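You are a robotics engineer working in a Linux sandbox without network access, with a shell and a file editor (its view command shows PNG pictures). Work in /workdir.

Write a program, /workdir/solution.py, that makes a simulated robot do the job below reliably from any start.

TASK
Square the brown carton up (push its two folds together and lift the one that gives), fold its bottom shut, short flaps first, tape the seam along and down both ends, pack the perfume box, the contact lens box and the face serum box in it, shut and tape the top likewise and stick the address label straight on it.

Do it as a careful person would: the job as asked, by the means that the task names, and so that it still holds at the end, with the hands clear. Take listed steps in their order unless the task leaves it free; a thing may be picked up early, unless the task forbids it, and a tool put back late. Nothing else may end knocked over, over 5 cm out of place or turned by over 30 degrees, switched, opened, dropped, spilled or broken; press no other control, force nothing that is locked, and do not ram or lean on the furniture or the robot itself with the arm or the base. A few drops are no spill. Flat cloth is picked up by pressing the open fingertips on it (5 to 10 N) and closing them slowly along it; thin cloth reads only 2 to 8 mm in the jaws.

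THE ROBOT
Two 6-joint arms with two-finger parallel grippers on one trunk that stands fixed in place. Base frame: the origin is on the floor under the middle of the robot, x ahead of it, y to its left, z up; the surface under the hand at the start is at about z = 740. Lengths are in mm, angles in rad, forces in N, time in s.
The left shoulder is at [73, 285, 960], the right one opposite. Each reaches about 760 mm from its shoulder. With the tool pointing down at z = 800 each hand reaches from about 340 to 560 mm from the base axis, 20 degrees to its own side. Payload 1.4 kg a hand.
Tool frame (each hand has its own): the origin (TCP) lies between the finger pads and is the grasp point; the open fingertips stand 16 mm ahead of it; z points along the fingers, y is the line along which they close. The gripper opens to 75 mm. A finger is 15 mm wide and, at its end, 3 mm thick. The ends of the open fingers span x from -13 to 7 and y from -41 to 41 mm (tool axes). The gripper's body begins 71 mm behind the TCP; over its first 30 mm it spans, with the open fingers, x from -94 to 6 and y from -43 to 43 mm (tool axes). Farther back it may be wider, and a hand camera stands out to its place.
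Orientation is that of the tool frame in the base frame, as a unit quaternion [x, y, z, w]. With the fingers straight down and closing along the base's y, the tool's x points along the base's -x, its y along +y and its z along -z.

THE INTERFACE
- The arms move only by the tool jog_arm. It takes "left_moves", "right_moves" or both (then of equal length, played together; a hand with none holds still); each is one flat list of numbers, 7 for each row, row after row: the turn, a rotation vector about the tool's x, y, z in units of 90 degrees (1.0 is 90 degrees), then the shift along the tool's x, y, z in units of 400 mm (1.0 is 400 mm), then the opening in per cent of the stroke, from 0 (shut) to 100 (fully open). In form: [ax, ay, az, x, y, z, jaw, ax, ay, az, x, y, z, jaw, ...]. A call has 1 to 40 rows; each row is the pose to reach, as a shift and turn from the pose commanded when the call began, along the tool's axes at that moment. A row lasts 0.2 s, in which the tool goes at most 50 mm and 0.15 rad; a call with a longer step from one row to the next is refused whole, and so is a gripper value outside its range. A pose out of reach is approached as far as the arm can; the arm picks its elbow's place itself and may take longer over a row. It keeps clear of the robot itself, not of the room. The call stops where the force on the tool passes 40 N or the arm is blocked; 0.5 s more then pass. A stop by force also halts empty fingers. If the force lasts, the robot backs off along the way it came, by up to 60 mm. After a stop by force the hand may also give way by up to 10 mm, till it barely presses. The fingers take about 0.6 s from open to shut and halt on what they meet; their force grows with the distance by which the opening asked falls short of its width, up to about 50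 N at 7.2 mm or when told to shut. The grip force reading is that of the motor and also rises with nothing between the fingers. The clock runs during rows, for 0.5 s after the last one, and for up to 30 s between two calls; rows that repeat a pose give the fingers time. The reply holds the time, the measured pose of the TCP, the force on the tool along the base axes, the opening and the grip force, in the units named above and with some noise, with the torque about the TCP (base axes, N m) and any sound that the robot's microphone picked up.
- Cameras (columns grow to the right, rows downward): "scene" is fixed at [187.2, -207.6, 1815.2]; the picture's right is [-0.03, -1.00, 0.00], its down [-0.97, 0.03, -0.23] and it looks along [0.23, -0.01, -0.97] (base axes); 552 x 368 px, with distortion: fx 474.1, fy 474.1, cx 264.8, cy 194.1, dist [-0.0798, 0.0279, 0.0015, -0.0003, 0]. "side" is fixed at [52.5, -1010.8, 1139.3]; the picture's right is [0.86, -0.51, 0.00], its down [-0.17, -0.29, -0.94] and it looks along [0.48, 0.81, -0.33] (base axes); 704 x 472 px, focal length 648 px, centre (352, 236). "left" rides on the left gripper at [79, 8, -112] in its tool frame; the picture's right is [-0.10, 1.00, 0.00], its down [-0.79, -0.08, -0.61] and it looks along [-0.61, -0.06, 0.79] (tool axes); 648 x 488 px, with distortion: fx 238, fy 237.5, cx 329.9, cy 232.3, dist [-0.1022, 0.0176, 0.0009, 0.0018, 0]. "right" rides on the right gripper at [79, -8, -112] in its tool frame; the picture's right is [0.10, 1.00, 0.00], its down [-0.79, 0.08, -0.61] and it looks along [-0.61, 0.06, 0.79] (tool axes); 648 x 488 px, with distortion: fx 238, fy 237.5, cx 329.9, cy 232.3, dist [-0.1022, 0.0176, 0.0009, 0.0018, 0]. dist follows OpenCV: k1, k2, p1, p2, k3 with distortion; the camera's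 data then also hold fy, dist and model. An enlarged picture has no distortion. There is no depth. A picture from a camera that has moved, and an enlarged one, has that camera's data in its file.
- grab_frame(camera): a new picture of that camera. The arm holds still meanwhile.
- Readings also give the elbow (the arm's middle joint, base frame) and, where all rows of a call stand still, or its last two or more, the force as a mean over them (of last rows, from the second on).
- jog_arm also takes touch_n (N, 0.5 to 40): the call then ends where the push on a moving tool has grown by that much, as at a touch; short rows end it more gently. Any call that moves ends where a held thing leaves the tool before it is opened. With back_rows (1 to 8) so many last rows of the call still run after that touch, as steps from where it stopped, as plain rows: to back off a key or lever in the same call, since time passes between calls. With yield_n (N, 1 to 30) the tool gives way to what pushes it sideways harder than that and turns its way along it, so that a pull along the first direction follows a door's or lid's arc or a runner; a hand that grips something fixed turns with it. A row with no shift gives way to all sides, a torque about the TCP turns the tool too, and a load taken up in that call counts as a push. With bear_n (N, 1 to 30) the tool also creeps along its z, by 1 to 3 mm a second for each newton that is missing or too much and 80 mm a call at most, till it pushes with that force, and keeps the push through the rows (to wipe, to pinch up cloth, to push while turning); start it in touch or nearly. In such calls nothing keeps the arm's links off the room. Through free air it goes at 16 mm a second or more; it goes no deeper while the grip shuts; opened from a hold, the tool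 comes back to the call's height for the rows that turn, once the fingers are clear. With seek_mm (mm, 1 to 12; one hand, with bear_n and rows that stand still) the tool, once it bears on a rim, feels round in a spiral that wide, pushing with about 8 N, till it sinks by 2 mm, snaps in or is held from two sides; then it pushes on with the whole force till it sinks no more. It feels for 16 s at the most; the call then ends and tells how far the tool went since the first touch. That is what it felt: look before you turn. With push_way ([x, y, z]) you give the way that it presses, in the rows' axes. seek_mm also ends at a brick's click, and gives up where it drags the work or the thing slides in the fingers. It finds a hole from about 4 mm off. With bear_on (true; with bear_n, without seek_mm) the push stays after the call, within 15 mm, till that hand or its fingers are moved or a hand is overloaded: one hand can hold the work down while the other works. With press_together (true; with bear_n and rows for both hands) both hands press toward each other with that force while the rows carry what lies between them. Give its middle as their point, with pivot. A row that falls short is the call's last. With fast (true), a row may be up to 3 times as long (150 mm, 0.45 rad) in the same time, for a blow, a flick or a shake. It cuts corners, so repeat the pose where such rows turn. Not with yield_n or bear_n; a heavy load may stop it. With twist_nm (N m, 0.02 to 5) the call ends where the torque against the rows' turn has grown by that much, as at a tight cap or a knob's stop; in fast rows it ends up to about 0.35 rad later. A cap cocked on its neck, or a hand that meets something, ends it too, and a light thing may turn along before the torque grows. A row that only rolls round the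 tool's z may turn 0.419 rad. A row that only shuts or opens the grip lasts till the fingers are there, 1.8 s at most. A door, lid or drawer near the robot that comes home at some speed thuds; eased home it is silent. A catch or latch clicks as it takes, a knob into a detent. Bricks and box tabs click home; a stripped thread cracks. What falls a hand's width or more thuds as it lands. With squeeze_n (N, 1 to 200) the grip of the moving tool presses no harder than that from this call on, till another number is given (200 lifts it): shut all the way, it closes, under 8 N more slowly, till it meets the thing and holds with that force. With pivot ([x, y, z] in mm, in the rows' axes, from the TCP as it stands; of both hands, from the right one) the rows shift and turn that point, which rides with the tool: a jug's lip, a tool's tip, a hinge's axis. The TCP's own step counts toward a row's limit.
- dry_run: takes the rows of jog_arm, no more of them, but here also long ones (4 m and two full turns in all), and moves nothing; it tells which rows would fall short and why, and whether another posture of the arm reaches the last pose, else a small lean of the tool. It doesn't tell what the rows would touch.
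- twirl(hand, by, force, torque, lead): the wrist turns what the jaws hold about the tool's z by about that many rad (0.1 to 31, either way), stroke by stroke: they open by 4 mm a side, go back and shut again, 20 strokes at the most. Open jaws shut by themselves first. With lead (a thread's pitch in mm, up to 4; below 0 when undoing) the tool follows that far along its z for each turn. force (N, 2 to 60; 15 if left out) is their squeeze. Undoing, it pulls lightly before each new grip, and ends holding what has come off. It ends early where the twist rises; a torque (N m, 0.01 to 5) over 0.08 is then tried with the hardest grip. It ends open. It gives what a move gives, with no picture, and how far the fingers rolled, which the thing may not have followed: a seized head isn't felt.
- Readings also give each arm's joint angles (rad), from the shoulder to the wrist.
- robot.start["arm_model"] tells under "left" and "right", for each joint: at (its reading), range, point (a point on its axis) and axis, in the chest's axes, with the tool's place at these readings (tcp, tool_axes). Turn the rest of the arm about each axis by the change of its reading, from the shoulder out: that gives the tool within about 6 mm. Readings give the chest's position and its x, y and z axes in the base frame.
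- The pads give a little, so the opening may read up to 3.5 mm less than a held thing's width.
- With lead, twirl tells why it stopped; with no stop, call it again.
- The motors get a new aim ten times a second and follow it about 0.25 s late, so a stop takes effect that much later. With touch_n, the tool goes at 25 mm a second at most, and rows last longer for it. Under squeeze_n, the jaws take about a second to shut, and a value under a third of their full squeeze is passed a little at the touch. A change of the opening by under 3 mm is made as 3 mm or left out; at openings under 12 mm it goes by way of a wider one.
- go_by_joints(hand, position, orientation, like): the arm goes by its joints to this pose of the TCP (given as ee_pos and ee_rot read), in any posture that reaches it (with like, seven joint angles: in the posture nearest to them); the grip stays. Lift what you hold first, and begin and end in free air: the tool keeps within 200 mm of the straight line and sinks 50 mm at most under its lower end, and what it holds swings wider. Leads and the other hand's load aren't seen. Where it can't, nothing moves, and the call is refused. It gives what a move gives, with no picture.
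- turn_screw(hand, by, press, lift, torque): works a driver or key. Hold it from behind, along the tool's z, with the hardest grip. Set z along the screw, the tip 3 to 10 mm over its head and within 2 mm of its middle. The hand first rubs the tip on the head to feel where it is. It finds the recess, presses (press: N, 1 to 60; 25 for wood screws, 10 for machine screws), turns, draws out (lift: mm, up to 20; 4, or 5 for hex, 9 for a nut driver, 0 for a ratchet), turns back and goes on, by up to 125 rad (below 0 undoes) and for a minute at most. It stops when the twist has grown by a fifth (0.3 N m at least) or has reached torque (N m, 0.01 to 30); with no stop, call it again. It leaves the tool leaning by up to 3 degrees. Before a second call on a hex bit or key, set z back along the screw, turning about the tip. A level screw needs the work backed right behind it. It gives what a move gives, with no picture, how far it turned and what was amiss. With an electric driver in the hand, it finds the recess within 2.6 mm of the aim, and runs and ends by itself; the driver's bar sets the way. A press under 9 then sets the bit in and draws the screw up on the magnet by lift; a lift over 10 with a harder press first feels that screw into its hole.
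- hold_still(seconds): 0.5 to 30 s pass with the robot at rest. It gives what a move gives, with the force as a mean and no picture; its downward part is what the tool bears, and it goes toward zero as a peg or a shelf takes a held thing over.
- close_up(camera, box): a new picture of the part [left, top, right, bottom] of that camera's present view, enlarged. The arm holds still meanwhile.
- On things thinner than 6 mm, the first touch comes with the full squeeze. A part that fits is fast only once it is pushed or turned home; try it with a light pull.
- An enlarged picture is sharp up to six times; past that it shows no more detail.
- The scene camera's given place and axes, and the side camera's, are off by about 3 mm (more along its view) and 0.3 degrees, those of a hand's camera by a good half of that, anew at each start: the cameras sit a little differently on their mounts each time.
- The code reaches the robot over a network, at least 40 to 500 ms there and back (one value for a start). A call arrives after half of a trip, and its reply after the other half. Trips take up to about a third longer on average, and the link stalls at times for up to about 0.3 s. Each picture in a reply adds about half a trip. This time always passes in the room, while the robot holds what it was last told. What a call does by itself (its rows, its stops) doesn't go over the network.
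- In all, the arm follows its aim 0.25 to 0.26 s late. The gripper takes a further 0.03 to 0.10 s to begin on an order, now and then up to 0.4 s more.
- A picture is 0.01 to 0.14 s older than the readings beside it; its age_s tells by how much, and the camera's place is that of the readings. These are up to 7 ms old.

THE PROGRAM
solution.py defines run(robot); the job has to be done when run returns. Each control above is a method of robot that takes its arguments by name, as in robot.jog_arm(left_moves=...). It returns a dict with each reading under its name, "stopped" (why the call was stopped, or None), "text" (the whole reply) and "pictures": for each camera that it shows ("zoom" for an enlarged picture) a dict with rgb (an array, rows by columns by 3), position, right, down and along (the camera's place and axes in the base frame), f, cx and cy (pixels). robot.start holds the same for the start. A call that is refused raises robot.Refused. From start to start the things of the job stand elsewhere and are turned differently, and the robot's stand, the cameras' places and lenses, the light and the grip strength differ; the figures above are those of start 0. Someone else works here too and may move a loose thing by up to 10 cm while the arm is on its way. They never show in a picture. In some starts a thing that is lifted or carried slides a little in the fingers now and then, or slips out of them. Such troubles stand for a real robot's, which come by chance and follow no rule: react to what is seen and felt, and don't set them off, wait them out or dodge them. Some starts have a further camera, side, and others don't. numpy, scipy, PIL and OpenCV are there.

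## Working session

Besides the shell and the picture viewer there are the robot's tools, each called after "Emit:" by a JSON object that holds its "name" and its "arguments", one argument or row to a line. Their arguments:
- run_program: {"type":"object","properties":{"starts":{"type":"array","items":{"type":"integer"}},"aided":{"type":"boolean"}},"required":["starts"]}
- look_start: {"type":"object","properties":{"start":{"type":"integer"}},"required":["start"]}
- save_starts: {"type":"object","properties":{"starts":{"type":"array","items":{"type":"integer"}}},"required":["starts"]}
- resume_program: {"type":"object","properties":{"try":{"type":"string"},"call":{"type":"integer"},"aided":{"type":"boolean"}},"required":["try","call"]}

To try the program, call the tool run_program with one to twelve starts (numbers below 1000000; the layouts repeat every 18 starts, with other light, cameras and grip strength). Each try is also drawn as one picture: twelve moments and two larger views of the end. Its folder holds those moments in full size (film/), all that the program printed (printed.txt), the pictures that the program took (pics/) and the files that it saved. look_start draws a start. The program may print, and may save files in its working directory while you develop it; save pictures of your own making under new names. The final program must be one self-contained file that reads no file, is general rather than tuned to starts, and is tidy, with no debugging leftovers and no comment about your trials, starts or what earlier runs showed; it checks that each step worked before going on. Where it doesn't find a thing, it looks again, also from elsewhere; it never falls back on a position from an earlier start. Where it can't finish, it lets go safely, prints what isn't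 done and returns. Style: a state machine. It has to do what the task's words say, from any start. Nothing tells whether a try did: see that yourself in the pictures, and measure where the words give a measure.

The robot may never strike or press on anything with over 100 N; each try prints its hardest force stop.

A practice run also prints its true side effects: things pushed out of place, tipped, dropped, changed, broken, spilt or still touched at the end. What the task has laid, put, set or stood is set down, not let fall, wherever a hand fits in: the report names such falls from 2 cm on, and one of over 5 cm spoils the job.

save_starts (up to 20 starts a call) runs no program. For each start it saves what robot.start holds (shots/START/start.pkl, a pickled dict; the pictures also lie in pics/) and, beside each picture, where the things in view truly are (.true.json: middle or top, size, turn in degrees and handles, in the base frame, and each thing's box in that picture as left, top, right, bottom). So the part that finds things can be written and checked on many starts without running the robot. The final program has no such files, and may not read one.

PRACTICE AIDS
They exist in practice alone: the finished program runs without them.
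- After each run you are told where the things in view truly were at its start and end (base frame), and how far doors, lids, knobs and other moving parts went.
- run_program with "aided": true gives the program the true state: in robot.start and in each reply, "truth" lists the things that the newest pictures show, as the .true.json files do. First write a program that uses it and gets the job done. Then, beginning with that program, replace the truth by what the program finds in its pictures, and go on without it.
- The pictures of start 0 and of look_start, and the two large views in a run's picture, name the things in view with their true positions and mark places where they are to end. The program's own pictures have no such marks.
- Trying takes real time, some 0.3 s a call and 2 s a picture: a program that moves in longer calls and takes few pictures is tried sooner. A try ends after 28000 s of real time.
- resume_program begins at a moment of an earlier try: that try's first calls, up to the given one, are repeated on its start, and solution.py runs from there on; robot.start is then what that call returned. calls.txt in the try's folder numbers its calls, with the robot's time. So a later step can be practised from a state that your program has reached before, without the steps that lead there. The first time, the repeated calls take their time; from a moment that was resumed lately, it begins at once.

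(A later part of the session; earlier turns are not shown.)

View /tmp/m0.png

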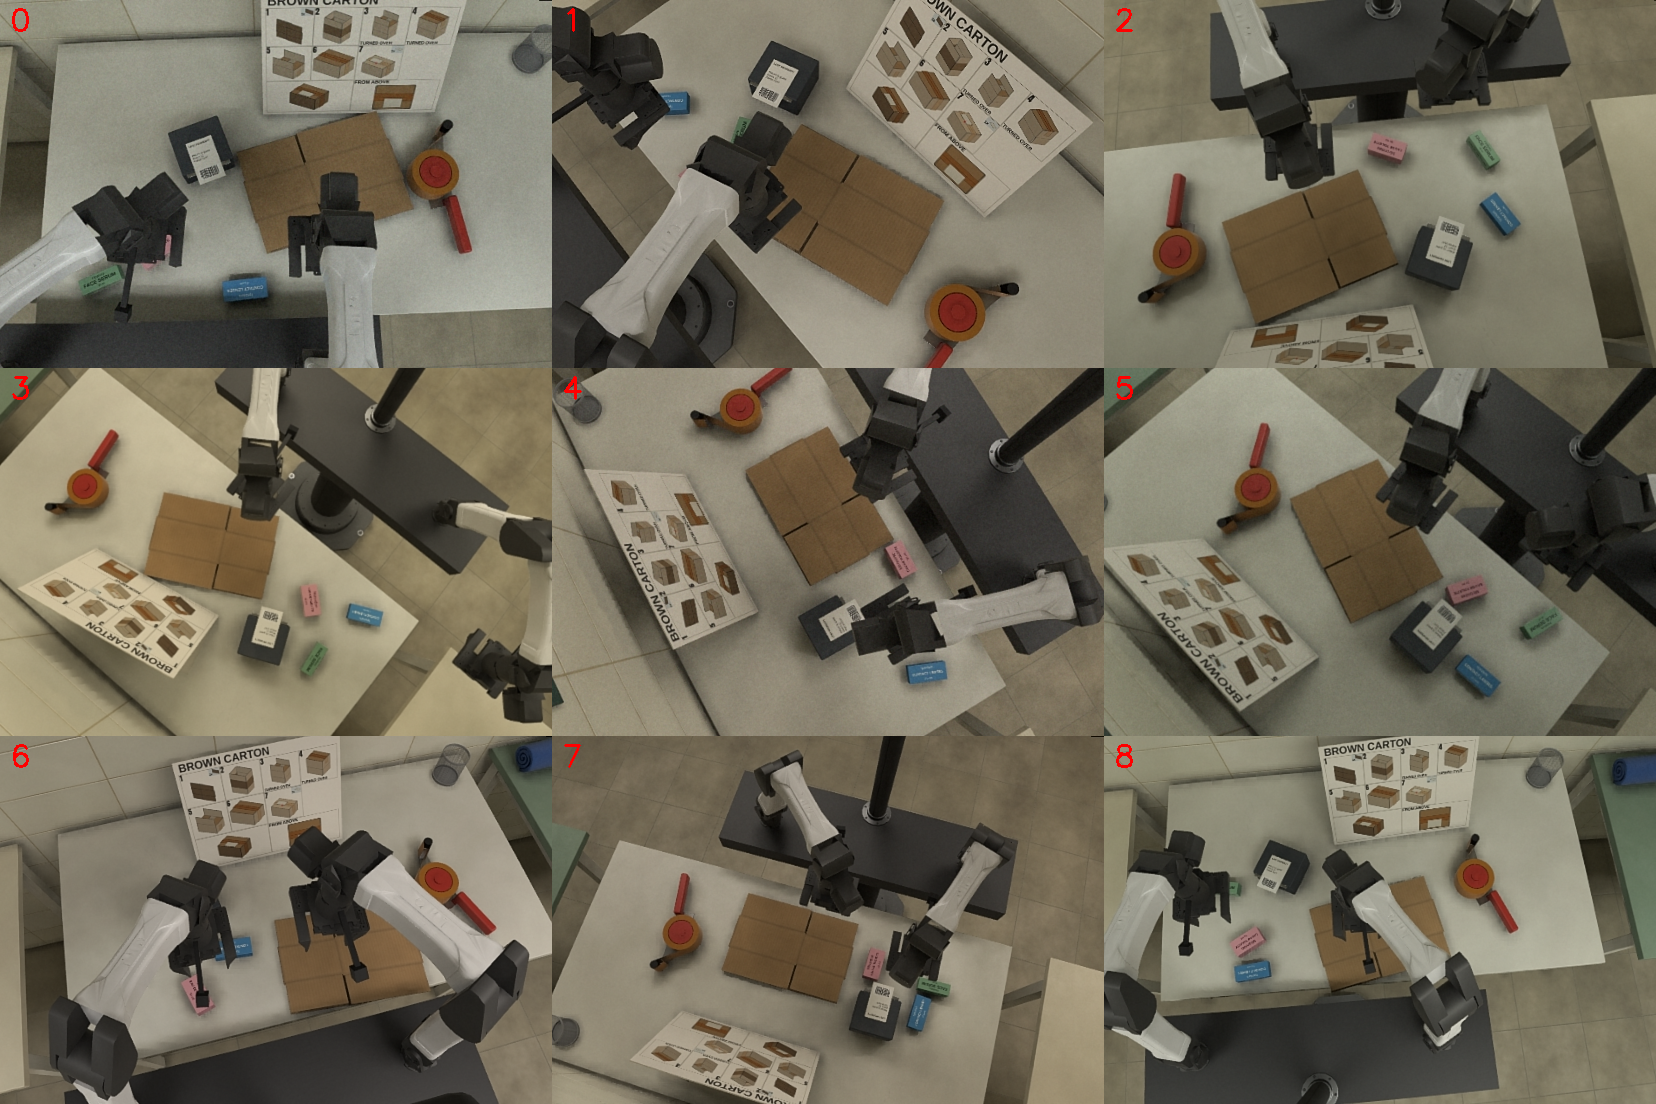

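View /tmp/m1.png

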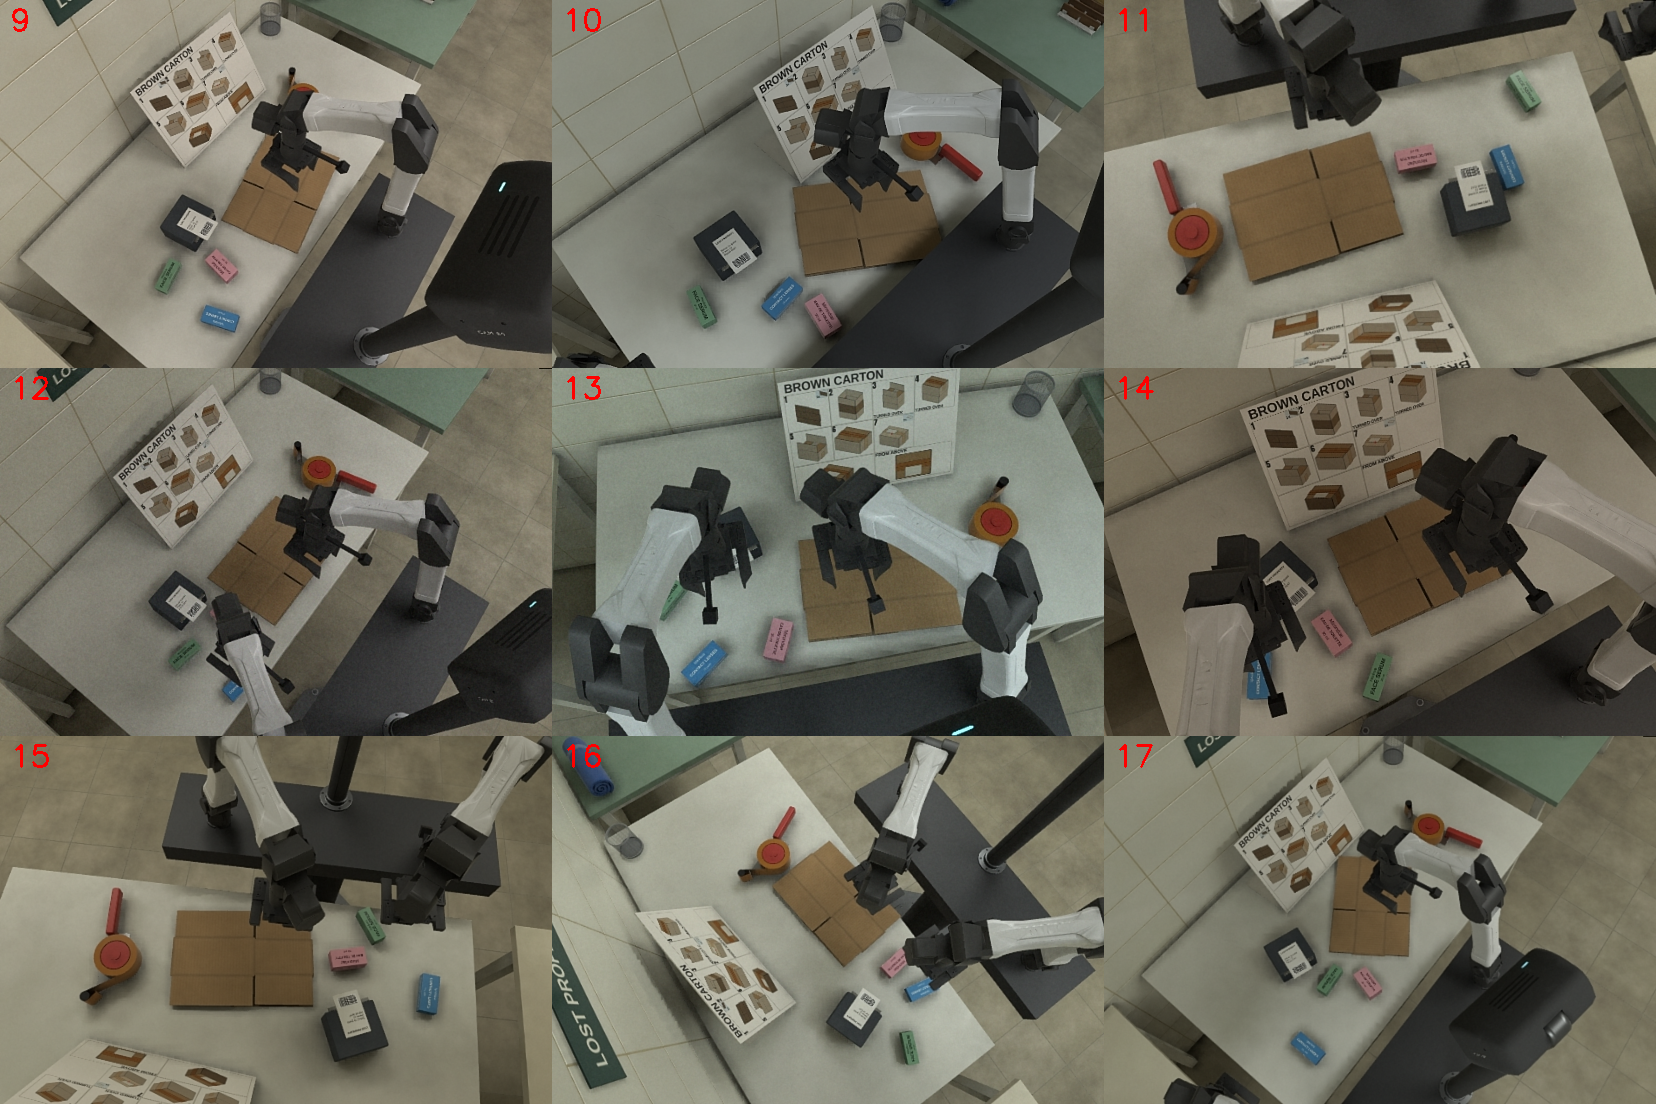

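```bash
cd /workdir; python3 -c "
import json,glob
for i in range(18):
    T={}
    for f in glob.glob(f'shots/{i}/pics/*.true.json'):
        for t in json.load(open(f))['things']: T[t['name']]=t
    print('==',i)
    for n,t in T.items():
        if 'flap' in n or 'wall' in n: continue
        print('  ',n,{k:v for k,v in t.items() if k not in('name','box','tilt')})
    if i==1:
        for n,t in T.items(): print(t)
"
```

```text
== 0
   brown carton {'centre': [452.0, -280.0, 742.0], 'size': [210.0, 101.0, 4.0], 'yaw': -75.0, 'foot_top_z': [740.0, 743.0]}
   perfume box {'centre': [316.0, 31.0, 758.0], 'size': [88.0, 46.0, 36.0], 'yaw': -53.0, 'foot_top_z': [740.0, 776.0]}
   brown carton inside {'top': [409.0, -292.0, 818.0], 'size': [198.0, 138.0], 'yaw': -75.0}
   contact lens box {'centre': [225.0, -164.0, 753.0], 'size': [96.0, 44.0, 26.0], 'yaw': 95.0, 'foot_top_z': [740.0, 766.0]}
   face serum box {'centre': [253.0, 154.0, 757.0], 'size': [92.0, 34.0, 34.0], 'yaw': -68.0, 'foot_top_z': [740.0, 774.0]}
   address label {'centre': [507.0, -85.0, 815.0], 'size': [60.0, 100.0, 0.0], 'yaw': -71.0, 'foot_top_z': [814.0, 816.0]}
   label feeder {'centre': [539.0, -74.0, 777.0], 'size': [120.0, 118.0, 75.0], 'yaw': -71.0, 'foot_top_z': [740.0, 815.0]}
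== 1
   brown carton {'centre': [529.0, -151.0, 742.0], 'size': [210.0, 101.0, 4.0], 'yaw': -72.0, 'foot_top_z': [740.0, 743.0]}
   perfume box {'centre': [381.0, 36.0, 758.0], 'size': [88.0, 46.0, 36.0], 'yaw': -178.0, 'foot_top_z': [740.0, 776.0]}
   brown carton inside {'top': [486.0, -165.0, 818.0], 'size': [198.0, 138.0], 'yaw': -72.0}
   contact lens box {'centre': [420.0, 220.0, 753.0], 'size': [96.0, 44.0, 26.0], 'yaw': 142.0, 'foot_top_z': [740.0, 766.0]}
   face serum box {'centre': [490.0, 38.0, 757.0], 'size': [92.0, 34.0, 34.0], 'yaw': 33.0, 'foot_top_z': [740.0, 774.0]}
   address label {'centre': [618.0, 68.0, 815.0], 'size': [60.0, 100.0, 0.0], 'yaw': -68.0, 'foot_top_z': [814.0, 816.0]}
{'name': 'brown carton', 'centre': [529.0, -151.0, 742.0], 'size': [210.0, 101.0, 4.0], 'yaw': -72.0, 'tilt': 0, 'foot_top_z': [740.0, 743.0], 'box': [172, 220, 247, 252]}
{'name': 'perfume box', 'centre': [381.0, 36.0, 758.0], 'size': [88.0, 46.0, 36.0], 'yaw': -178.0, 'tilt': 0, 'foot_top_z': [740.0, 776.0], 'box': [249, 145, 303, 217]}
{'name': 'brown carton inside', 'top': [486.0, -165.0, 818.0], 'size': [198.0, 138.0], 'yaw': -72.0}
{'name': 'contact lens box', 'centre': [420.0, 220.0, 753.0], 'size': [96.0, 44.0, 26.0], 'yaw': 142.0, 'tilt': 0, 'foot_top_z': [740.0, 766.0], 'box': [374, 149, 444, 216]}
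{'name': 'face serum box', 'centre': [490.0, 38.0, 757.0], 'size': [92.0, 34.0, 34.0], 'yaw': 33.0, 'tilt': 0, 'foot_top_z': [740.0, 774.0], 'box': [274, 213, 323, 262]}
{'name': 'address label', 'centre': [618.0, 68.0, 815.0], 'size': [60.0, 100.0, 0.0], 'yaw': -68.0, 'tilt': 0, 'foot_top_z': [814.0, 816.0], 'box': [298, 287, 353, 321]}
{'name': 'brown carton left bottom flap', 'centre': [439.0, -149.0, 748.0], 'handles': [[418.0, -181.0, 749.0]], 'moves': 'turns', 'axis': [0.31, -0.95, 0.03], 'pivot': [475.0, -137.0, 748.0], 'now': 0.0, 'shut_open': [90.0, 0.0], 'box': [144, 189, 233, 254]}
{'name': 'brown carton front bottom flap', 'centre': [444.0, -179.0, 742.0], 'handles': [[406.0, -155.0, 742.0]], 'moves': 'turns', 'axis': [-0.31, 0.95, 0.0], 'pivot': [481.0, -167.0, 742.0], 'now': 0.0, 'shut_open': [90.0, 0.0], 'box': [126, 187, 232, 251]}
{'name': 'brown carton left wall', 'centre': [520.0, -123.0, 748.0], 'moves': 'turns', 'axis': [-0.95, -0.31, 0.0], 'pivot': [543.0, -194.0, 749.0], 'now': 2.0, 'shut_open': [90.0, 0.0], 'box': [176, 223, 246, 277]}
{'name': 'brown carton back bottom flap', 'centre': [490.0, -321.0, 751.0], 'handles': [[472.0, -363.0, 751.0]], 'moves': 'turns', 'axis': [0.31, -0.95, 0.0], 'pivot': [527.0, -310.0, 751.0], 'now': 0.0, 'shut_open': [90.0, 0.0], 'box': [85, 225, 173, 283]}
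{'name': 'brown carton right bottom flap', 'centre': [503.0, -349.0, 744.0], 'handles': [[468.0, -335.0, 744.0]], 'moves': 'turns', 'axis': [-0.31, 0.95, -0.03], 'pivot': [540.0, -337.0, 744.0], 'now': -0.0, 'shut_open': [90.0, 0.0]}
{'name': 'brown carton left top flap', 'centre': [601.0, -97.0, 748.0], 'handles': [[629.0, -88.0, 748.0]], 'moves': 'turns', 'axis': [-0.31, 0.95, -0.03], 'pivot': [564.0, -108.0, 748.0], 'now': 0.0, 'shut_open': [90.0, 0.0], 'box': [274, 268, 287, 285]}
{'name': 'brown carton back wall', 'centre': [575.0, -294.0, 751.0], 'moves': 'turns', 'axis': [-0.95, -0.31, 0.0], 'pivot': [607.0, -394.0, 749.0], 'now': 178.0, 'shut_open': [90.0, 0.0], 'box': [115, 251, 206, 306]}
{'name': 'brown carton front top flap', 'centre': [613.0, -124.0, 742.0], 'handles': [[642.0, -115.0, 742.0]], 'moves': 'turns', 'axis': [0.31, -0.95, 0.0], 'pivot': [577.0, -136.0, 742.0], 'now': 0.0, 'shut_open': [90.0, 0.0]}
{'name': 'brown carton right wall', 'centre': [584.0, -323.0, 744.0], 'moves': 'turns', 'axis': [-0.95, -0.31, 0.0], 'pivot': [561.0, -251.0, 743.0], 'now': 2.0, 'shut_open': [90.0, 0.0]}
{'name': 'brown carton back top flap', 'centre': [659.0, -267.0, 751.0], 'handles': [[688.0, -258.0, 751.0]], 'moves': 'turns', 'axis': [-0.31, 0.95, 0.0], 'pivot': [623.0, -278.0, 751.0], 'now': 0.0, 'shut_open': [90.0, 0.0], 'box': [153, 287, 194, 317]}
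== 2
   brown carton {'centre': [487.0, -170.0, 742.0], 'size': [210.0, 101.0, 4.0], 'yaw': -74.0, 'foot_top_z': [740.0, 743.0]}
   perfume box {'centre': [297.0, -29.0, 758.0], 'size': [88.0, 46.0, 36.0], 'yaw': -116.0, 'foot_top_z': [740.0, 776.0]}
   brown carton inside {'top': [445.0, -182.0, 818.0], 'size': [198.0, 138.0], 'yaw': -74.0}
   contact lens box {'centre': [491.0, 220.0, 753.0], 'size': [96.0, 44.0, 26.0], 'yaw': -151.0, 'foot_top_z': [740.0, 766.0]}
   face serum box {'centre': [327.0, 208.0, 757.0], 'size': [92.0, 34.0, 34.0], 'yaw': 24.0, 'foot_top_z': [740.0, 774.0]}
   address label {'centre': [548.0, 67.0, 815.0], 'size': [60.0, 100.0, 0.0], 'yaw': -116.0, 'foot_top_z': [814.0, 816.0]}
== 3
   brown carton {'centre': [489.0, -87.0, 742.0], 'size': [210.0, 101.0, 4.0], 'yaw': -63.0, 'foot_top_z': [740.0, 743.0]}
   perfume box {'centre': [467.0, 170.0, 758.0], 'size': [88.0, 46.0, 36.0], 'yaw': 47.0, 'foot_top_z': [740.0, 776.0]}
   brown carton inside {'top': [449.0, -108.0, 818.0], 'size': [198.0, 138.0], 'yaw': -63.0}
   contact lens box {'centre': [400.0, 319.0, 753.0], 'size': [96.0, 44.0, 26.0], 'yaw': -66.0, 'foot_top_z': [740.0, 766.0]}
   face serum box {'centre': [590.0, 282.0, 757.0], 'size': [92.0, 34.0, 34.0], 'yaw': 6.0, 'foot_top_z': [740.0, 774.0]}
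   address label {'centre': [602.0, 121.0, 815.0], 'size': [60.0, 100.0, 0.0], 'yaw': -67.0, 'foot_top_z': [814.0, 816.0]}
== 4
   brown carton {'centre': [400.0, -65.0, 742.0], 'size': [210.0, 101.0, 4.0], 'yaw': -90.0, 'foot_top_z': [740.0, 743.0]}
   perfume box {'centre': [291.0, 92.0, 758.0], 'size': [88.0, 46.0, 36.0], 'yaw': -92.0, 'foot_top_z': [740.0, 776.0]}
   brown carton inside {'top': [355.0, -65.0, 818.0], 'size': [198.0, 138.0], 'yaw': -90.0}
   contact lens box {'centre': [376.0, 371.0, 753.0], 'size': [96.0, 44.0, 26.0], 'yaw': 158.0, 'foot_top_z': [740.0, 766.0]}
   face serum box {'centre': [350.0, 230.0, 757.0], 'size': [92.0, 34.0, 34.0], 'yaw': 111.0, 'foot_top_z': [740.0, 774.0]}
   address label {'centre': [498.0, 150.0, 815.0], 'size': [60.0, 100.0, 0.0], 'yaw': -90.0, 'foot_top_z': [814.0, 816.0]}
   label feeder {'centre': [531.0, 150.0, 777.0], 'size': [120.0, 118.0, 75.0], 'yaw': -90.0, 'foot_top_z': [740.0, 815.0]}
== 5
   perfume box {'centre': [390.0, 8.0, 758.0], 'size': [88.0, 46.0, 36.0], 'yaw': -28.0, 'foot_top_z': [740.0, 776.0]}
   brown carton inside {'top': [440.0, -177.0, 818.0], 'size': [198.0, 138.0], 'yaw': -110.0}
   contact lens box {'centre': [523.0, 156.0, 753.0], 'size': [96.0, 44.0, 26.0], 'yaw': 92.0, 'foot_top_z': [740.0, 766.0]}
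   face serum box {'centre': [328.0, 189.0, 757.0], 'size': [92.0, 34.0, 34.0], 'yaw': -17.0, 'foot_top_z': [740.0, 774.0]}
   address label {'centre': [508.0, 10.0, 815.0], 'size': [60.0, 100.0, 0.0], 'yaw': -90.0, 'foot_top_z': [814.0, 816.0]}
== 6
   brown carton {'centre': [343.0, -190.0, 742.0], 'size': [210.0, 101.0, 4.0], 'yaw': -95.0, 'foot_top_z': [740.0, 743.0]}
   perfume box {'centre': [325.0, 132.0, 758.0], 'size': [88.0, 46.0, 36.0], 'yaw': -164.0, 'foot_top_z': [740.0, 776.0]}
   brown carton inside {'top': [299.0, -186.0, 818.0], 'size': [198.0, 138.0], 'yaw': -95.0}
   contact lens box {'centre': [422.0, 24.0, 753.0], 'size': [96.0, 44.0, 26.0], 'yaw': 85.0, 'foot_top_z': [740.0, 766.0]}
   face serum box {'centre': [423.0, 293.0, 757.0], 'size': [92.0, 34.0, 34.0], 'yaw': -72.0, 'foot_top_z': [740.0, 774.0]}
   address label {'centre': [528.0, 90.0, 815.0], 'size': [60.0, 100.0, 0.0], 'yaw': -81.0, 'foot_top_z': [814.0, 816.0]}
   label feeder {'centre': [560.0, 95.0, 777.0], 'size': [120.0, 118.0, 75.0], 'yaw': -81.0, 'foot_top_z': [740.0, 815.0]}
== 7
   brown carton {'centre': [400.0, -65.0, 742.0], 'size': [210.0, 101.0, 4.0], 'yaw': -90.0, 'foot_top_z': [740.0, 743.0]}
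   perfume box {'centre': [387.0, 112.0, 758.0], 'size': [88.0, 46.0, 36.0], 'yaw': 179.0, 'foot_top_z': [740.0, 776.0]}
   brown carton inside {'top': [355.0, -65.0, 818.0], 'size': [198.0, 138.0], 'yaw': -90.0}
   contact lens box {'centre': [488.0, 273.0, 753.0], 'size': [96.0, 44.0, 26.0], 'yaw': 177.0, 'foot_top_z': [740.0, 766.0]}
   face serum box {'centre': [404.0, 296.0, 757.0], 'size': [92.0, 34.0, 34.0], 'yaw': -89.0, 'foot_top_z': [740.0, 774.0]}
   address label {'centre': [498.0, 150.0, 815.0], 'size': [60.0, 100.0, 0.0], 'yaw': -90.0, 'foot_top_z': [814.0, 816.0]}
   label feeder {'centre': [531.0, 150.0, 777.0], 'size': [120.0, 118.0, 75.0], 'yaw': -90.0, 'foot_top_z': [740.0, 815.0]}
== 8
   brown carton {'centre': [340.0, -108.0, 742.0], 'size': [210.0, 101.0, 4.0], 'yaw': -79.0, 'foot_top_z': [740.0, 743.0]}
   perfume box {'centre': [357.0, 194.0, 758.0], 'size': [88.0, 46.0, 36.0], 'yaw': 119.0, 'foot_top_z': [740.0, 776.0]}
   brown carton inside {'top': [296.0, -117.0, 818.0], 'size': [198.0, 138.0], 'yaw': -79.0}
   contact lens box {'centre': [272.0, 184.0, 753.0], 'size': [96.0, 44.0, 26.0], 'yaw': 95.0, 'foot_top_z': [740.0, 766.0]}
   face serum box {'centre': [526.0, 264.0, 757.0], 'size': [92.0, 34.0, 34.0], 'yaw': -100.0, 'foot_top_z': [740.0, 774.0]}
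   address label {'centre': [535.0, 101.0, 815.0], 'size': [60.0, 100.0, 0.0], 'yaw': -118.0, 'foot_top_z': [814.0, 816.0]}
== 9
   brown carton {'centre': [379.0, -207.0, 742.0], 'size': [210.0, 101.0, 4.0], 'yaw': -80.0, 'foot_top_z': [740.0, 743.0]}
   perfume box {'centre': [392.0, 32.0, 758.0], 'size': [88.0, 46.0, 36.0], 'yaw': -9.0, 'foot_top_z': [740.0, 776.0]}
   brown carton inside {'top': [335.0, -214.0, 818.0], 'size': [198.0, 138.0], 'yaw': -80.0}
   contact lens box {'centre': [308.0, 148.0, 753.0], 'size': [96.0, 44.0, 26.0], 'yaw': 18.0, 'foot_top_z': [740.0, 766.0]}
   face serum box {'centre': [498.0, 141.0, 757.0], 'size': [92.0, 34.0, 34.0], 'yaw': -77.0, 'foot_top_z': [740.0, 774.0]}
   address label {'centre': [508.0, -18.0, 815.0], 'size': [60.0, 100.0, 0.0], 'yaw': -83.0, 'foot_top_z': [814.0, 816.0]}
== 10
   brown carton {'centre': [390.0, -74.0, 742.0], 'size': [210.0, 101.0, 4.0], 'yaw': -124.0, 'foot_top_z': [740.0, 743.0]}
   perfume box {'centre': [240.0, 118.0, 758.0], 'size': [88.0, 46.0, 36.0], 'yaw': 168.0, 'foot_top_z': [740.0, 776.0]}
   brown carton inside {'top': [353.0, -49.0, 818.0], 'size': [198.0, 138.0], 'yaw': -124.0}
   contact lens box {'centre': [336.0, 159.0, 753.0], 'size': [96.0, 44.0, 26.0], 'yaw': -84.0, 'foot_top_z': [740.0, 766.0]}
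   face serum box {'centre': [448.0, 312.0, 757.0], 'size': [92.0, 34.0, 34.0], 'yaw': 167.0, 'foot_top_z': [740.0, 774.0]}
   address label {'centre': [482.0, 176.0, 815.0], 'size': [60.0, 100.0, 0.0], 'yaw': -94.0, 'foot_top_z': [814.0, 816.0]}
== 11
   brown carton {'centre': [440.0, -175.0, 742.0], 'size': [210.0, 101.0, 4.0], 'yaw': -86.0, 'foot_top_z': [740.0, 743.0]}
   perfume box {'centre': [399.0, 2.0, 758.0], 'size': [88.0, 46.0, 36.0], 'yaw': -91.0, 'foot_top_z': [740.0, 776.0]}
   brown carton inside {'top': [396.0, -178.0, 818.0], 'size': [198.0, 138.0], 'yaw': -86.0}
   contact lens box {'centre': [464.0, 203.0, 753.0], 'size': [96.0, 44.0, 26.0], 'yaw': -175.0, 'foot_top_z': [740.0, 766.0]}
   face serum box {'centre': [294.0, 295.0, 757.0], 'size': [92.0, 34.0, 34.0], 'yaw': 16.0, 'foot_top_z': [740.0, 774.0]}
   address label {'centre': [498.0, 100.0, 815.0], 'size': [60.0, 100.0, 0.0], 'yaw': -90.0, 'foot_top_z': [814.0, 816.0]}
== 12
   perfume box {'centre': [496.0, 4.0, 758.0], 'size': [88.0, 46.0, 36.0], 'yaw': 176.0, 'foot_top_z': [740.0, 776.0]}
   brown carton inside {'top': [455.0, -165.0, 818.0], 'size': [198.0, 138.0], 'yaw': -90.0}
   contact lens box {'centre': [351.0, 127.0, 753.0], 'size': [96.0, 44.0, 26.0], 'yaw': -99.0, 'foot_top_z': [740.0, 766.0]}
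   face serum box {'centre': [523.0, 157.0, 757.0], 'size': [92.0, 34.0, 34.0], 'yaw': -99.0, 'foot_top_z': [740.0, 774.0]}
   address label {'centre': [598.0, 50.0, 815.0], 'size': [60.0, 100.0, 0.0], 'yaw': -90.0, 'foot_top_z': [814.0, 816.0]}
== 13
   brown carton {'centre': [391.0, -84.0, 742.0], 'size': [210.0, 101.0, 4.0], 'yaw': -94.0, 'foot_top_z': [740.0, 743.0]}
   perfume box {'centre': [283.0, 91.0, 758.0], 'size': [88.0, 46.0, 36.0], 'yaw': 157.0, 'foot_top_z': [740.0, 776.0]}
   brown carton inside {'top': [347.0, -81.0, 818.0], 'size': [198.0, 138.0], 'yaw': -94.0}
   contact lens box {'centre': [262.0, 260.0, 753.0], 'size': [96.0, 44.0, 26.0], 'yaw': -52.0, 'foot_top_z': [740.0, 766.0]}
   face serum box {'centre': [423.0, 329.0, 757.0], 'size': [92.0, 34.0, 34.0], 'yaw': -43.0, 'foot_top_z': [740.0, 774.0]}
   address label {'centre': [500.0, 161.0, 815.0], 'size': [60.0, 100.0, 0.0], 'yaw': -72.0, 'foot_top_z': [814.0, 816.0]}
   label feeder {'centre': [532.0, 171.0, 777.0], 'size': [120.0, 118.0, 75.0], 'yaw': -72.0, 'foot_top_z': [740.0, 815.0]}
== 14
   brown carton {'centre': [468.0, -109.0, 742.0], 'size': [210.0, 101.0, 4.0], 'yaw': -93.0, 'foot_top_z': [740.0, 743.0]}
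   perfume box {'centre': [389.0, 73.0, 758.0], 'size': [88.0, 46.0, 36.0], 'yaw': -172.0, 'foot_top_z': [740.0, 776.0]}
   brown carton inside {'top': [423.0, -107.0, 818.0], 'size': [198.0, 138.0], 'yaw': -93.0}
   contact lens box {'centre': [380.0, 244.0, 753.0], 'size': [96.0, 44.0, 26.0], 'yaw': -25.0, 'foot_top_z': [740.0, 766.0]}
   face serum box {'centre': [264.0, 29.0, 757.0], 'size': [92.0, 34.0, 34.0], 'yaw': -47.0, 'foot_top_z': [740.0, 774.0]}
   address label {'centre': [506.0, 112.0, 815.0], 'size': [60.0, 100.0, 0.0], 'yaw': -71.0, 'foot_top_z': [814.0, 816.0]}
   label feeder {'centre': [537.0, 123.0, 777.0], 'size': [120.0, 118.0, 75.0], 'yaw': -71.0, 'foot_top_z': [740.0, 815.0]}
== 15
   brown carton {'centre': [387.0, -120.0, 742.0], 'size': [210.0, 101.0, 4.0], 'yaw': -83.0, 'foot_top_z': [740.0, 743.0]}
   perfume box {'centre': [371.0, 71.0, 758.0], 'size': [88.0, 46.0, 36.0], 'yaw': -76.0, 'foot_top_z': [740.0, 776.0]}
   brown carton inside {'top': [342.0, -126.0, 818.0], 'size': [198.0, 138.0], 'yaw': -83.0}
   contact lens box {'centre': [436.0, 280.0, 753.0], 'size': [96.0, 44.0, 26.0], 'yaw': -6.0, 'foot_top_z': [740.0, 766.0]}
   face serum box {'centre': [272.0, 127.0, 757.0], 'size': [92.0, 34.0, 34.0], 'yaw': -149.0, 'foot_top_z': [740.0, 774.0]}
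   address label {'centre': [519.0, 78.0, 815.0], 'size': [60.0, 100.0, 0.0], 'yaw': -68.0, 'foot_top_z': [814.0, 816.0]}
== 16
   brown carton {'centre': [394.0, -113.0, 742.0], 'size': [210.0, 101.0, 4.0], 'yaw': -83.0, 'foot_top_z': [740.0, 743.0]}
   perfume box {'centre': [370.0, 84.0, 758.0], 'size': [88.0, 46.0, 36.0], 'yaw': 8.0, 'foot_top_z': [740.0, 776.0]}
   brown carton inside {'top': [350.0, -119.0, 818.0], 'size': [198.0, 138.0], 'yaw': -83.0}
   contact lens box {'centre': [348.0, 194.0, 753.0], 'size': [96.0, 44.0, 26.0], 'yaw': -10.0, 'foot_top_z': [740.0, 766.0]}
   face serum box {'centre': [486.0, 309.0, 757.0], 'size': [92.0, 34.0, 34.0], 'yaw': -114.0, 'foot_top_z': [740.0, 774.0]}
   address label {'centre': [542.0, 134.0, 815.0], 'size': [60.0, 100.0, 0.0], 'yaw': -70.0, 'foot_top_z': [814.0, 816.0]}
== 17
   brown carton {'centre': [449.0, -274.0, 742.0], 'size': [210.0, 101.0, 4.0], 'yaw': -55.0, 'foot_top_z': [740.0, 743.0]}
   perfume box {'centre': [331.0, -109.0, 758.0], 'size': [88.0, 46.0, 36.0], 'yaw': 164.0, 'foot_top_z': [740.0, 776.0]}
   brown carton inside {'top': [412.0, -299.0, 818.0], 'size': [198.0, 138.0], 'yaw': -55.0}
   contact lens box {'centre': [344.0, 150.0, 753.0], 'size': [96.0, 44.0, 26.0], 'yaw': 179.0, 'foot_top_z': [740.0, 766.0]}
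   face serum box {'centre': [427.0, -47.0, 757.0], 'size': [92.0, 34.0, 34.0], 'yaw': 95.0, 'foot_top_z': [740.0, 774.0]}
   address label {'centre': [533.0, -17.0, 815.0], 'size': [60.0, 100.0, 0.0], 'yaw': -108.0, 'foot_top_z': [814.0, 816.0]}
   label feeder {'centre': [565.0, -28.0, 777.0], 'size': [120.0, 118.0, 75.0], 'yaw': -108.0, 'foot_top_z': [740.0, 815.0]}
```

```bash
cd /workdir; python3 -c "
import pickle,numpy as np,cv2
ims=[];ims2=[]
for i in range(18):
    s=pickle.load(open(f'shots/{i}/start.pkl','rb'))
    p=s['pictures']
    print(i,p['side']['position'],p['side']['f'])
    im=cv2.resize(p['side']['rgb'],(704,472))[:,:,::-1].copy()
    cv2.putText(im,str(i),(10,30),0,1,(0,0,255),2)
    ims.append(im)
for k in range(3):
    cv2.imwrite(f'/tmp/m{k}.png',np.vstack([np.hstack(ims[k*6+r*2:k*6+r*2+2]) for r in range(3)]))
"
```

```text
0 [   52.5 -1010.8  1139.3] 647.9
1 [ 131.3 -819.  1181.9] 598.4
2 [  206.8 -1206.   1297.6] 648.4
3 [ 132.4 -825.8 1064.7] 648.4
4 [  -20.6 -1158.9  1118.9] 648.4
5 [ 224.8 -992.1 1159.8] 638.4
6 [  68.1 -821.9 1280.3] 558.6
7 [ 205.4 -813.  1261.3] 624.0
8 [  197.5 -1326.5  1150.5] 648.4
9 [  -9.3 -905.5 1280.1] 648.4
10 [  96.7 -918.9 1090.6] 648.4
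11 [-137.8 -687.1 1224.3] 619.3
12 [  74.3 -862.1 1174.9] 648.4
13 [  42.4  863.  1052.1] 648.4
14 [  94.  -726.4 1250.8] 574.0
15 [ -109.9 -1634.1  1389.8] 648.4
16 [  -27.1 -1131.4  1341.1] 648.4
17 [-376.7 -976.6 1422.2] 648.4
```

View /tmp/m0.png

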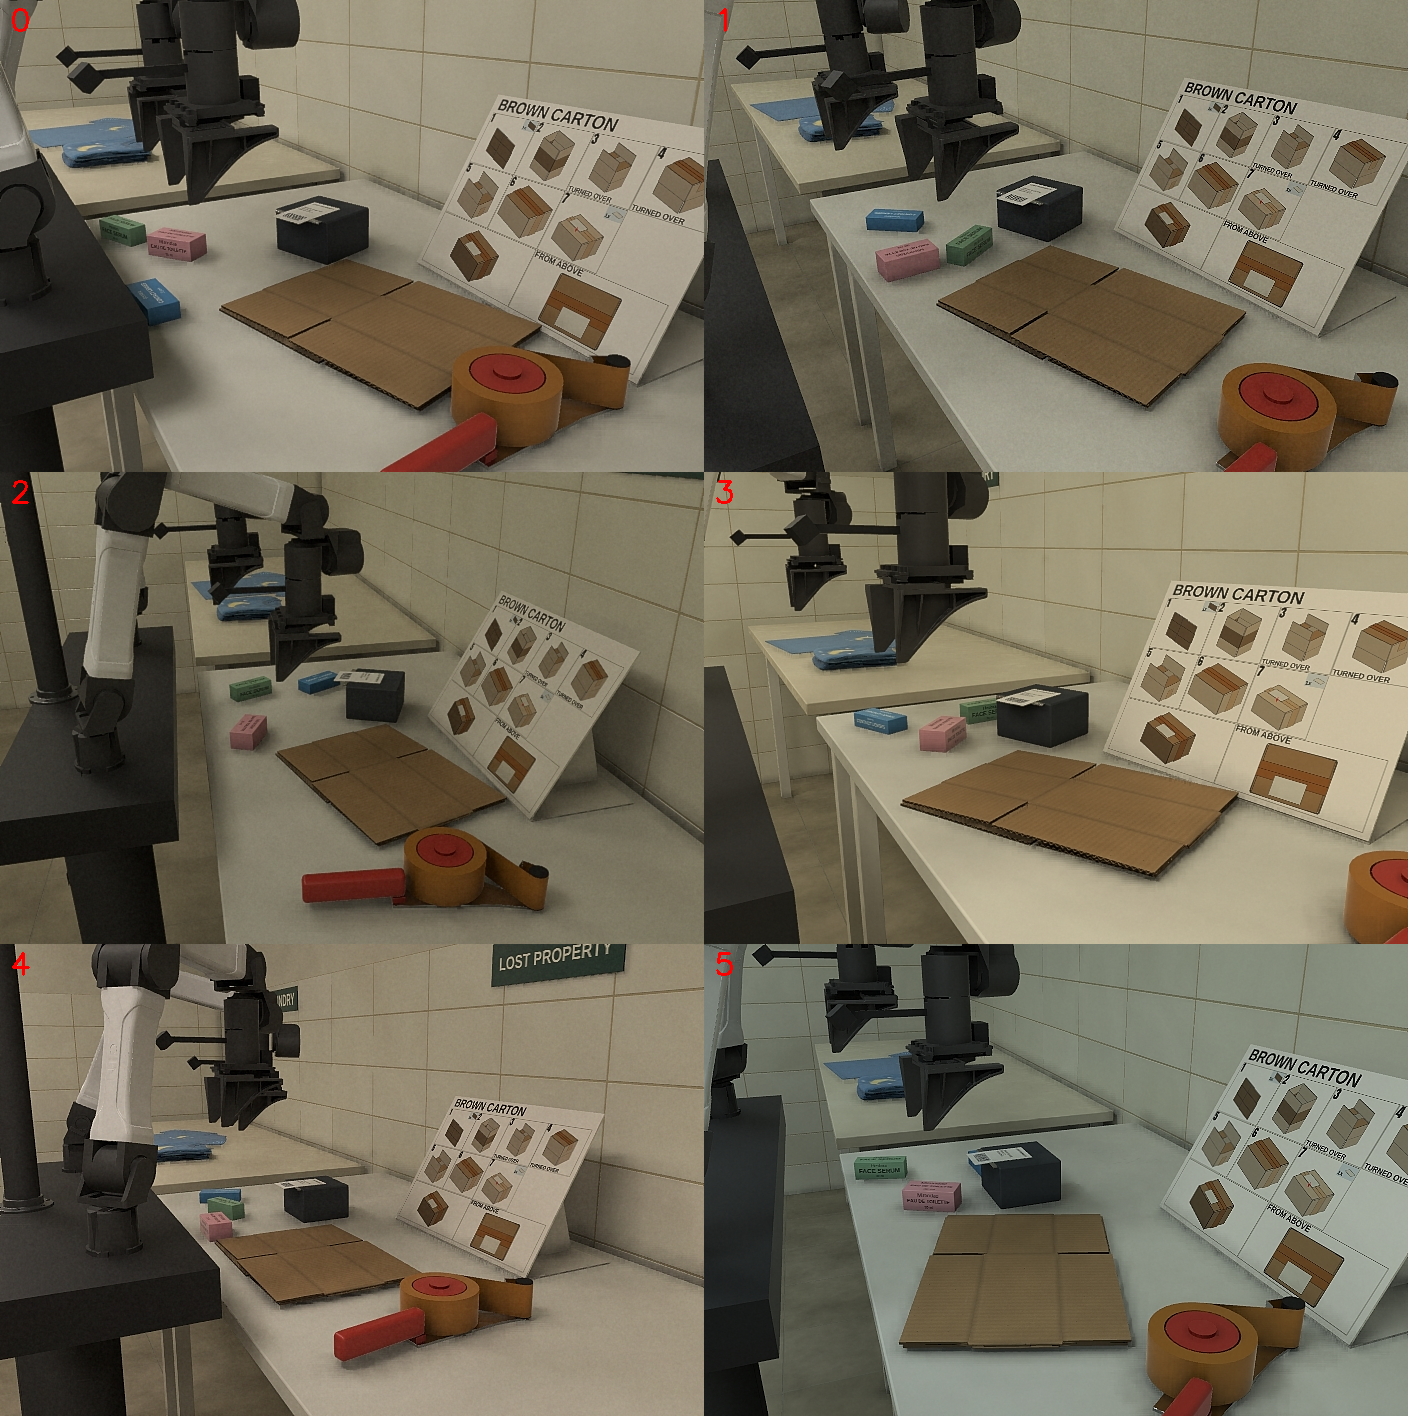

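```bash
cd /workdir; cat > solution.py <<'EOF'
import numpy as np, cv2, time
def run(robot):
    print([a for a in dir(robot) if not a.startswith('_')])
    print(robot.start.get('truth'))
    def cu(cam,box,name):
        r=robot.close_up(camera=cam,box=box)
        p=r['pictures']
        for k in p:
            print(name,k,p[k]['rgb'].shape,{a:b for a,b in p[k].items() if a!='rgb'})
            cv2.imwrite(name+'.png',p[k]['rgb'][:,:,::-1])
        print(r['text'])
    cu('side',[380,100,704,370],'sheet')
    cu('side',[490,130,610,230],'sheet1')
    cu('side',[570,130,704,230],'sheet2')
    cu('side',[440,190,600,290],'sheet3')
    cu('side',[500,260,640,370],'sheet4')
    cu('scene',[30,40,140,170],'gun')
    cu('scene',[130,110,300,250],'carton')
    cu('scene',[220,210,400,320],'feeder')
    cu('side',[260,190,400,290],'feeder2')
    cu('side',[60,10,320,210],'hand')
EOF
```

```text
(no output)
```

Emit:
{"name": "run_program", "arguments": {
  "starts": [3],
  "aided": true
}}

```text
start 3: the program ran to its end; ended at 3 s after 10 calls; force stops 0; side effects: none; picture: runs/002_start3/film.png
truly, at the start (base frame, mm): brown carton middle [489.0, -87.0, 742.0], turned -63.0 degrees; perfume box middle [467.0, 170.0, 758.0], turned 47.0 degrees; brown carton inside top [449.0, -108.0, 818.0], turned -63.0 degrees; contact lens box middle [400.0, 319.0, 753.0], turned -66.0 degrees; face serum box middle [590.0, 282.0, 757.0], turned 6.0 degrees; address label middle [602.0, 121.0, 815.0], turned -67.0 degrees; brown carton left bottom flap middle [400.0, -99.0, 748.0], turned to 0.0 degrees (shut 90.0, open 0.0); brown carton front bottom flap middle [410.0, -128.0, 742.0], turned to 0.0 degrees (shut 90.0, open 0.0); brown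 carton left wall middle [475.0, -60.0, 748.0], turned to 2.0 degrees (shut 90.0, open 0.0); brown carton back bottom flap middle [479.0, -261.0, 751.0], turned to 0.0 degrees (shut 90.0, open 0.0); brown carton left top flap middle [550.0, -21.0, 748.0], turned to 0.0 degrees (shut 90.0, open 0.0); brown carton right bottom flap middle [496.0, -286.0, 744.0], turned to -0.0 degrees (shut 90.0, open 0.0); brown carton front top flap middle [568.0, -46.0, 742.0], turned to 0.0 degrees (shut 90.0, open 0.0); brown carton back wall middle [558.0, -220.0, 751.0], turned to 178.0 degrees (shut 90.0, open 0.0); brown carton right wall middle [572.0, -247.0, 744.0], turned to 2.0 degrees (shut 90.0, open 0.0); brown carton back top flap middle [637.0, -179.0, 751.0], turned to 0.0 degrees (shut 90.0, open 0.0)
truly, at the end (base frame, mm): brown carton middle [489.0, -87.0, 742.0], turned -63.0 degrees; perfume box middle [467.0, 170.0, 758.0], turned 47.0 degrees; brown carton inside top [449.0, -108.0, 818.0], turned -63.0 degrees; contact lens box middle [400.0, 319.0, 753.0], turned -66.0 degrees; face serum box middle [590.0, 282.0, 757.0], turned 6.0 degrees; address label middle [602.0, 121.0, 815.0], turned -67.0 degrees; brown carton left bottom flap middle [400.0, -99.0, 748.0], turned to 0.0 degrees (shut 90.0, open 0.0); brown carton front bottom flap middle [410.0, -128.0, 742.0], turned to 0.0 degrees (shut 90.0, open 0.0); brown carton left wall middle [475.0, -60.0, 748.0], turned to 2.0 degrees (shut 90.0, open 0.0); brown carton back bottom flap middle [479.0, -261.0, 751.0], turned to 0.0 degrees (shut 90.0, open 0.0); brown carton left top flap middle [550.0, -21.0, 748.0], turned to 0.0 degrees (shut 90.0, open 0.0); brown carton right bottom flap middle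 [496.0, -286.0, 744.0], turned to -0.0 degrees (shut 90.0, open 0.0); brown carton front top flap middle [568.0, -46.0, 742.0], turned to 0.0 degrees (shut 90.0, open 0.0); brown carton back wall middle [558.0, -220.0, 751.0], turned to 178.0 degrees (shut 90.0, open 0.0); brown carton right wall middle [572.0, -247.0, 744.0], turned to 2.0 degrees (shut 90.0, open 0.0); brown carton back top flap middle [637.0, -179.0, 751.0], turned to 0.0 degrees (shut 90.0, open 0.0)
truly, parts that move: brown carton left bottom flap turns from 90 (shut) to 0 (open) degrees: 0 at the start, 0 to 0 on the way, 0 at the end; brown carton front bottom flap turns from 90 (shut) to 0 (open) degrees: 0 at the start, 0 to 0 on the way, 0 at the end; brown carton left wall turns from 90 (shut) to 0 (open) degrees: 2 at the start, 2 to 2 on the way, 2 at the end; brown carton back bottom flap turns from 90 (shut) to 0 (open) degrees: 0 at the start, 0 to 0 on the way, 0 at the end; brown carton left top flap turns from 90 (shut) to 0 (open) degrees: 0 at the start, 0 to 0 on the way, 0 at the end; brown carton right bottom flap turns from 90 (shut) to 0 (open) degrees: -0 at the start, -0 to -0 on the way, -0 at the end; brown carton front top flap turns from 90 (shut) to 0 (open) degrees: 0 at the start, 0 to 0 on the way, 0 at the end; brown carton back wall turns from 90 (shut) to 0 (open) degrees: 178 at the start, 178 to 178 on the way, 178 at the end
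72 times; it has an f, cx and cy of its own
sheet2 zoom (472, 704, 3) {'position': array([ 132.4, -825.8, 1064.7]), 'right': array([ 0.8753, -0.4836,  0.    ]), 'down': array([-0.1197, -0.2167, -0.9689]), 'along': array([ 0.4685,  0.8481, -0.2476]), 'f': 3060.5, 'cx': -957.4, 'cy': 500.3, 'age_s': 0.099}
4.72 times; it has an f, cx and cy of its own
sheet3 zoom (472, 704, 3) {'position': array([ 132.4, -825.8, 1064.7]), 'right': array([ 0.8753, -0.4836,  0.    ]), 'down': array([-0.1197, -0.2167, -0.9689]), 'along': array([ 0.4685,  0.8481, -0.2476]), 'f': 2853.0, 'cx': -387.2, 'cy': 218.4, 'age_s': 0.077}
4.40 times; it has an f, cx and cy of its own
sheet4 zoom (472, 704, 3) {'position': array([ 132.4, -825.8, 1064.7]), 'right': array([ 0.8753, -0.4836,  0.    ]), 'down': array([-0.1197, -0.2167, -0.9689]), 'along': array([ 0.4685,  0.8481, -0.2476]), 'f': 2782.2, 'cx': -583.4, 'cy': -103.0, 'age_s': 0.087}
4.29 times; it has an f, cx and cy of its own
gun zoom (372, 552, 3) {'position': array([ 563.9,   75.6, 1899.8]), 'right': array([-0.6324,  0.7747,  0.    ]), 'down': array([ 0.7695,  0.6282, -0.1148]), 'along': array([-0.0889, -0.0726, -0.9934]), 'f': 1081.0, 'cx': 781.7, 'cy': 438.8, 'age_s': 0.088}
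2.74 times; it has an f, cx and cy of its own
carton zoom (372, 552, 3) {'position': array([ 563.9,   75.6, 1899.8]), 'right': array([-0.6324,  0.7747,  0.    ]), 'down': array([ 0.7695,  0.6282, -0.1148]), 'along': array([-0.0889, -0.0726, -0.9934]), 'f': 1036.9, 'cx': 408.8, 'cy': 224.1, 'age_s': 0.099}
2.63 times; it has an f, cx and cy of its own
feeder zoom (372, 552, 3) {'position': array([ 563.9,   75.6, 1899.8]), 'right': array([-0.6324,  0.7747,  0.    ]), 'down': array([ 0.7695,  0.6282, -0.1148]), 'along': array([-0.0889, -0.0726, -0.9934]), 'f': 1192.9, 'cx': 136.5, 'cy': -31.2, 'age_s': 0.089}
3.02 times; it has an f, cx and cy of its own
feeder2 zoom (472, 704, 3) {'position': array([ 132.4, -825.8, 1064.7]), 'right': array([ 0.8753, -0.4836,  0.    ]), 'down': array([-0.1197, -0.2167, -0.9689]), 'along': array([ 0.4685,  0.8481, -0.2476]), 'f': 3060.5, 'cx': 455.8, 'cy': 217.1, 'age_s': 0.077}
4.72 times; it has an f, cx and cy of its own
hand zoom (472, 704, 3) {'position': array([ 132.4, -825.8, 1064.7]), 'right': array([ 0.8753, -0.4836,  0.    ]), 'down': array([-0.1197, -0.2167, -0.9689]), 'along': array([ 0.4685,  0.8481, -0.2476]), 'f': 1530.2, 'cx': 734.3, 'cy': 533.4, 'age_s': 0.098}
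2.36 times; it has an f, cx and cy of its own
```

```bash
cd /workdir/runs/002_start3; ls -R . | head -50; head -c 1200 printed.txt; cat calls.txt; python3 -c "
import cv2,numpy as np
n=['sheet','sheet1','sheet2','sheet3','sheet4','hand']
im=[cv2.imread(a+'.png') for a in n]
cv2.imwrite('/tmp/a.png',np.vstack([np.hstack(im[i:i+2]) for i in (0,2,4)]))
n=['gun','carton','feeder','feeder2']
im=[cv2.resize(cv2.imread(a+'.png'),(704,472)) for a in n]
cv2.imwrite('/tmp/b.png',np.vstack([np.hstack(im[i:i+2]) for i in (0,2)]))
"
```

```text
.:
calls.txt
carton.png
feeder.png
feeder2.png
film
film.png
gun.png
hand.png
pics
printed.txt
sheet.png
sheet1.png
sheet2.png
sheet3.png
sheet4.png
solution.py

./film:
00_0s.png
01_0s.png
02_0s.png
03_0s.png
04_0s.png
05_0s.png
06_3s.png
07_3s.png
08_3s.png
09_3s.png
10_3s.png
11_3s.png

./pics:
000_left.json
000_left.png
000_right.json
000_right.png
000_scene.json
000_scene.png
000_side.json
000_side.png
001_zoom.json
001_zoom.png
002_zoom.json
002_zoom.png
003_zoom.json
003_zoom.png
004_zoom.json
004_zoom.png
005_zoom.json
['Refused', 'start']
[{'name': 'brown carton', 'centre': [489.0, -87.0, 742.0], 'size': [210.0, 101.0, 4.0], 'yaw': -63.0, 'tilt': 0, 'foot_top_z': [740.0, 743.0]}, {'name': 'perfume box', 'centre': [467.0, 170.0, 758.0], 'size': [88.0, 46.0, 36.0], 'yaw': 47.0, 'tilt': 0, 'foot_top_z': [740.0, 776.0]}, {'name': 'brown carton inside', 'top': [449.0, -108.0, 818.0], 'size': [198.0, 138.0], 'yaw': -63.0}, {'name': 'contact lens box', 'centre': [400.0, 319.0, 753.0], 'size': [96.0, 44.0, 26.0], 'yaw': -66.0, 'tilt': 0, 'foot_top_z': [740.0, 766.0]}, {'name': 'face serum box', 'centre': [590.0, 282.0, 757.0], 'size': [92.0, 34.0, 34.0], 'yaw': 6.0, 'tilt': 0, 'foot_top_z': [740.0, 774.0]}, {'name': 'address label', 'centre':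 [602.0, 121.0, 815.0], 'size': [60.0, 100.0, 0.0], 'yaw': -67.0, 'tilt': 0, 'foot_top_z': [814.0, 816.0]}, {'name': 'brown carton left bottom flap', 'centre': [400.0, -99.0, 748.0], 'handles': [[384.0, -134.0, 749.0]], 'moves': 'turns', 'axis': [0.46, -0.89, 0.03], 'pivot': [433.0, -82.0, 748.0], 'now': 0.0, 'shut_open': [90.0, 0.0]}, {'name': 'brown carton front bottom flap', 'centre': [410.0, -128.0, 742.0], 'handles': [[368.0, -111.0, 742.0]], 'moves': 'turns', 1 0.1 s close_up
2 0.4 s close_up
3 0.8 s close_up
4 1.1 s close_up
5 1.4 s close_up
6 1.7 s close_up
7 2.0 s close_up
8 2.3 s close_up
9 2.6 s close_up
10 2.9 s close_up
```

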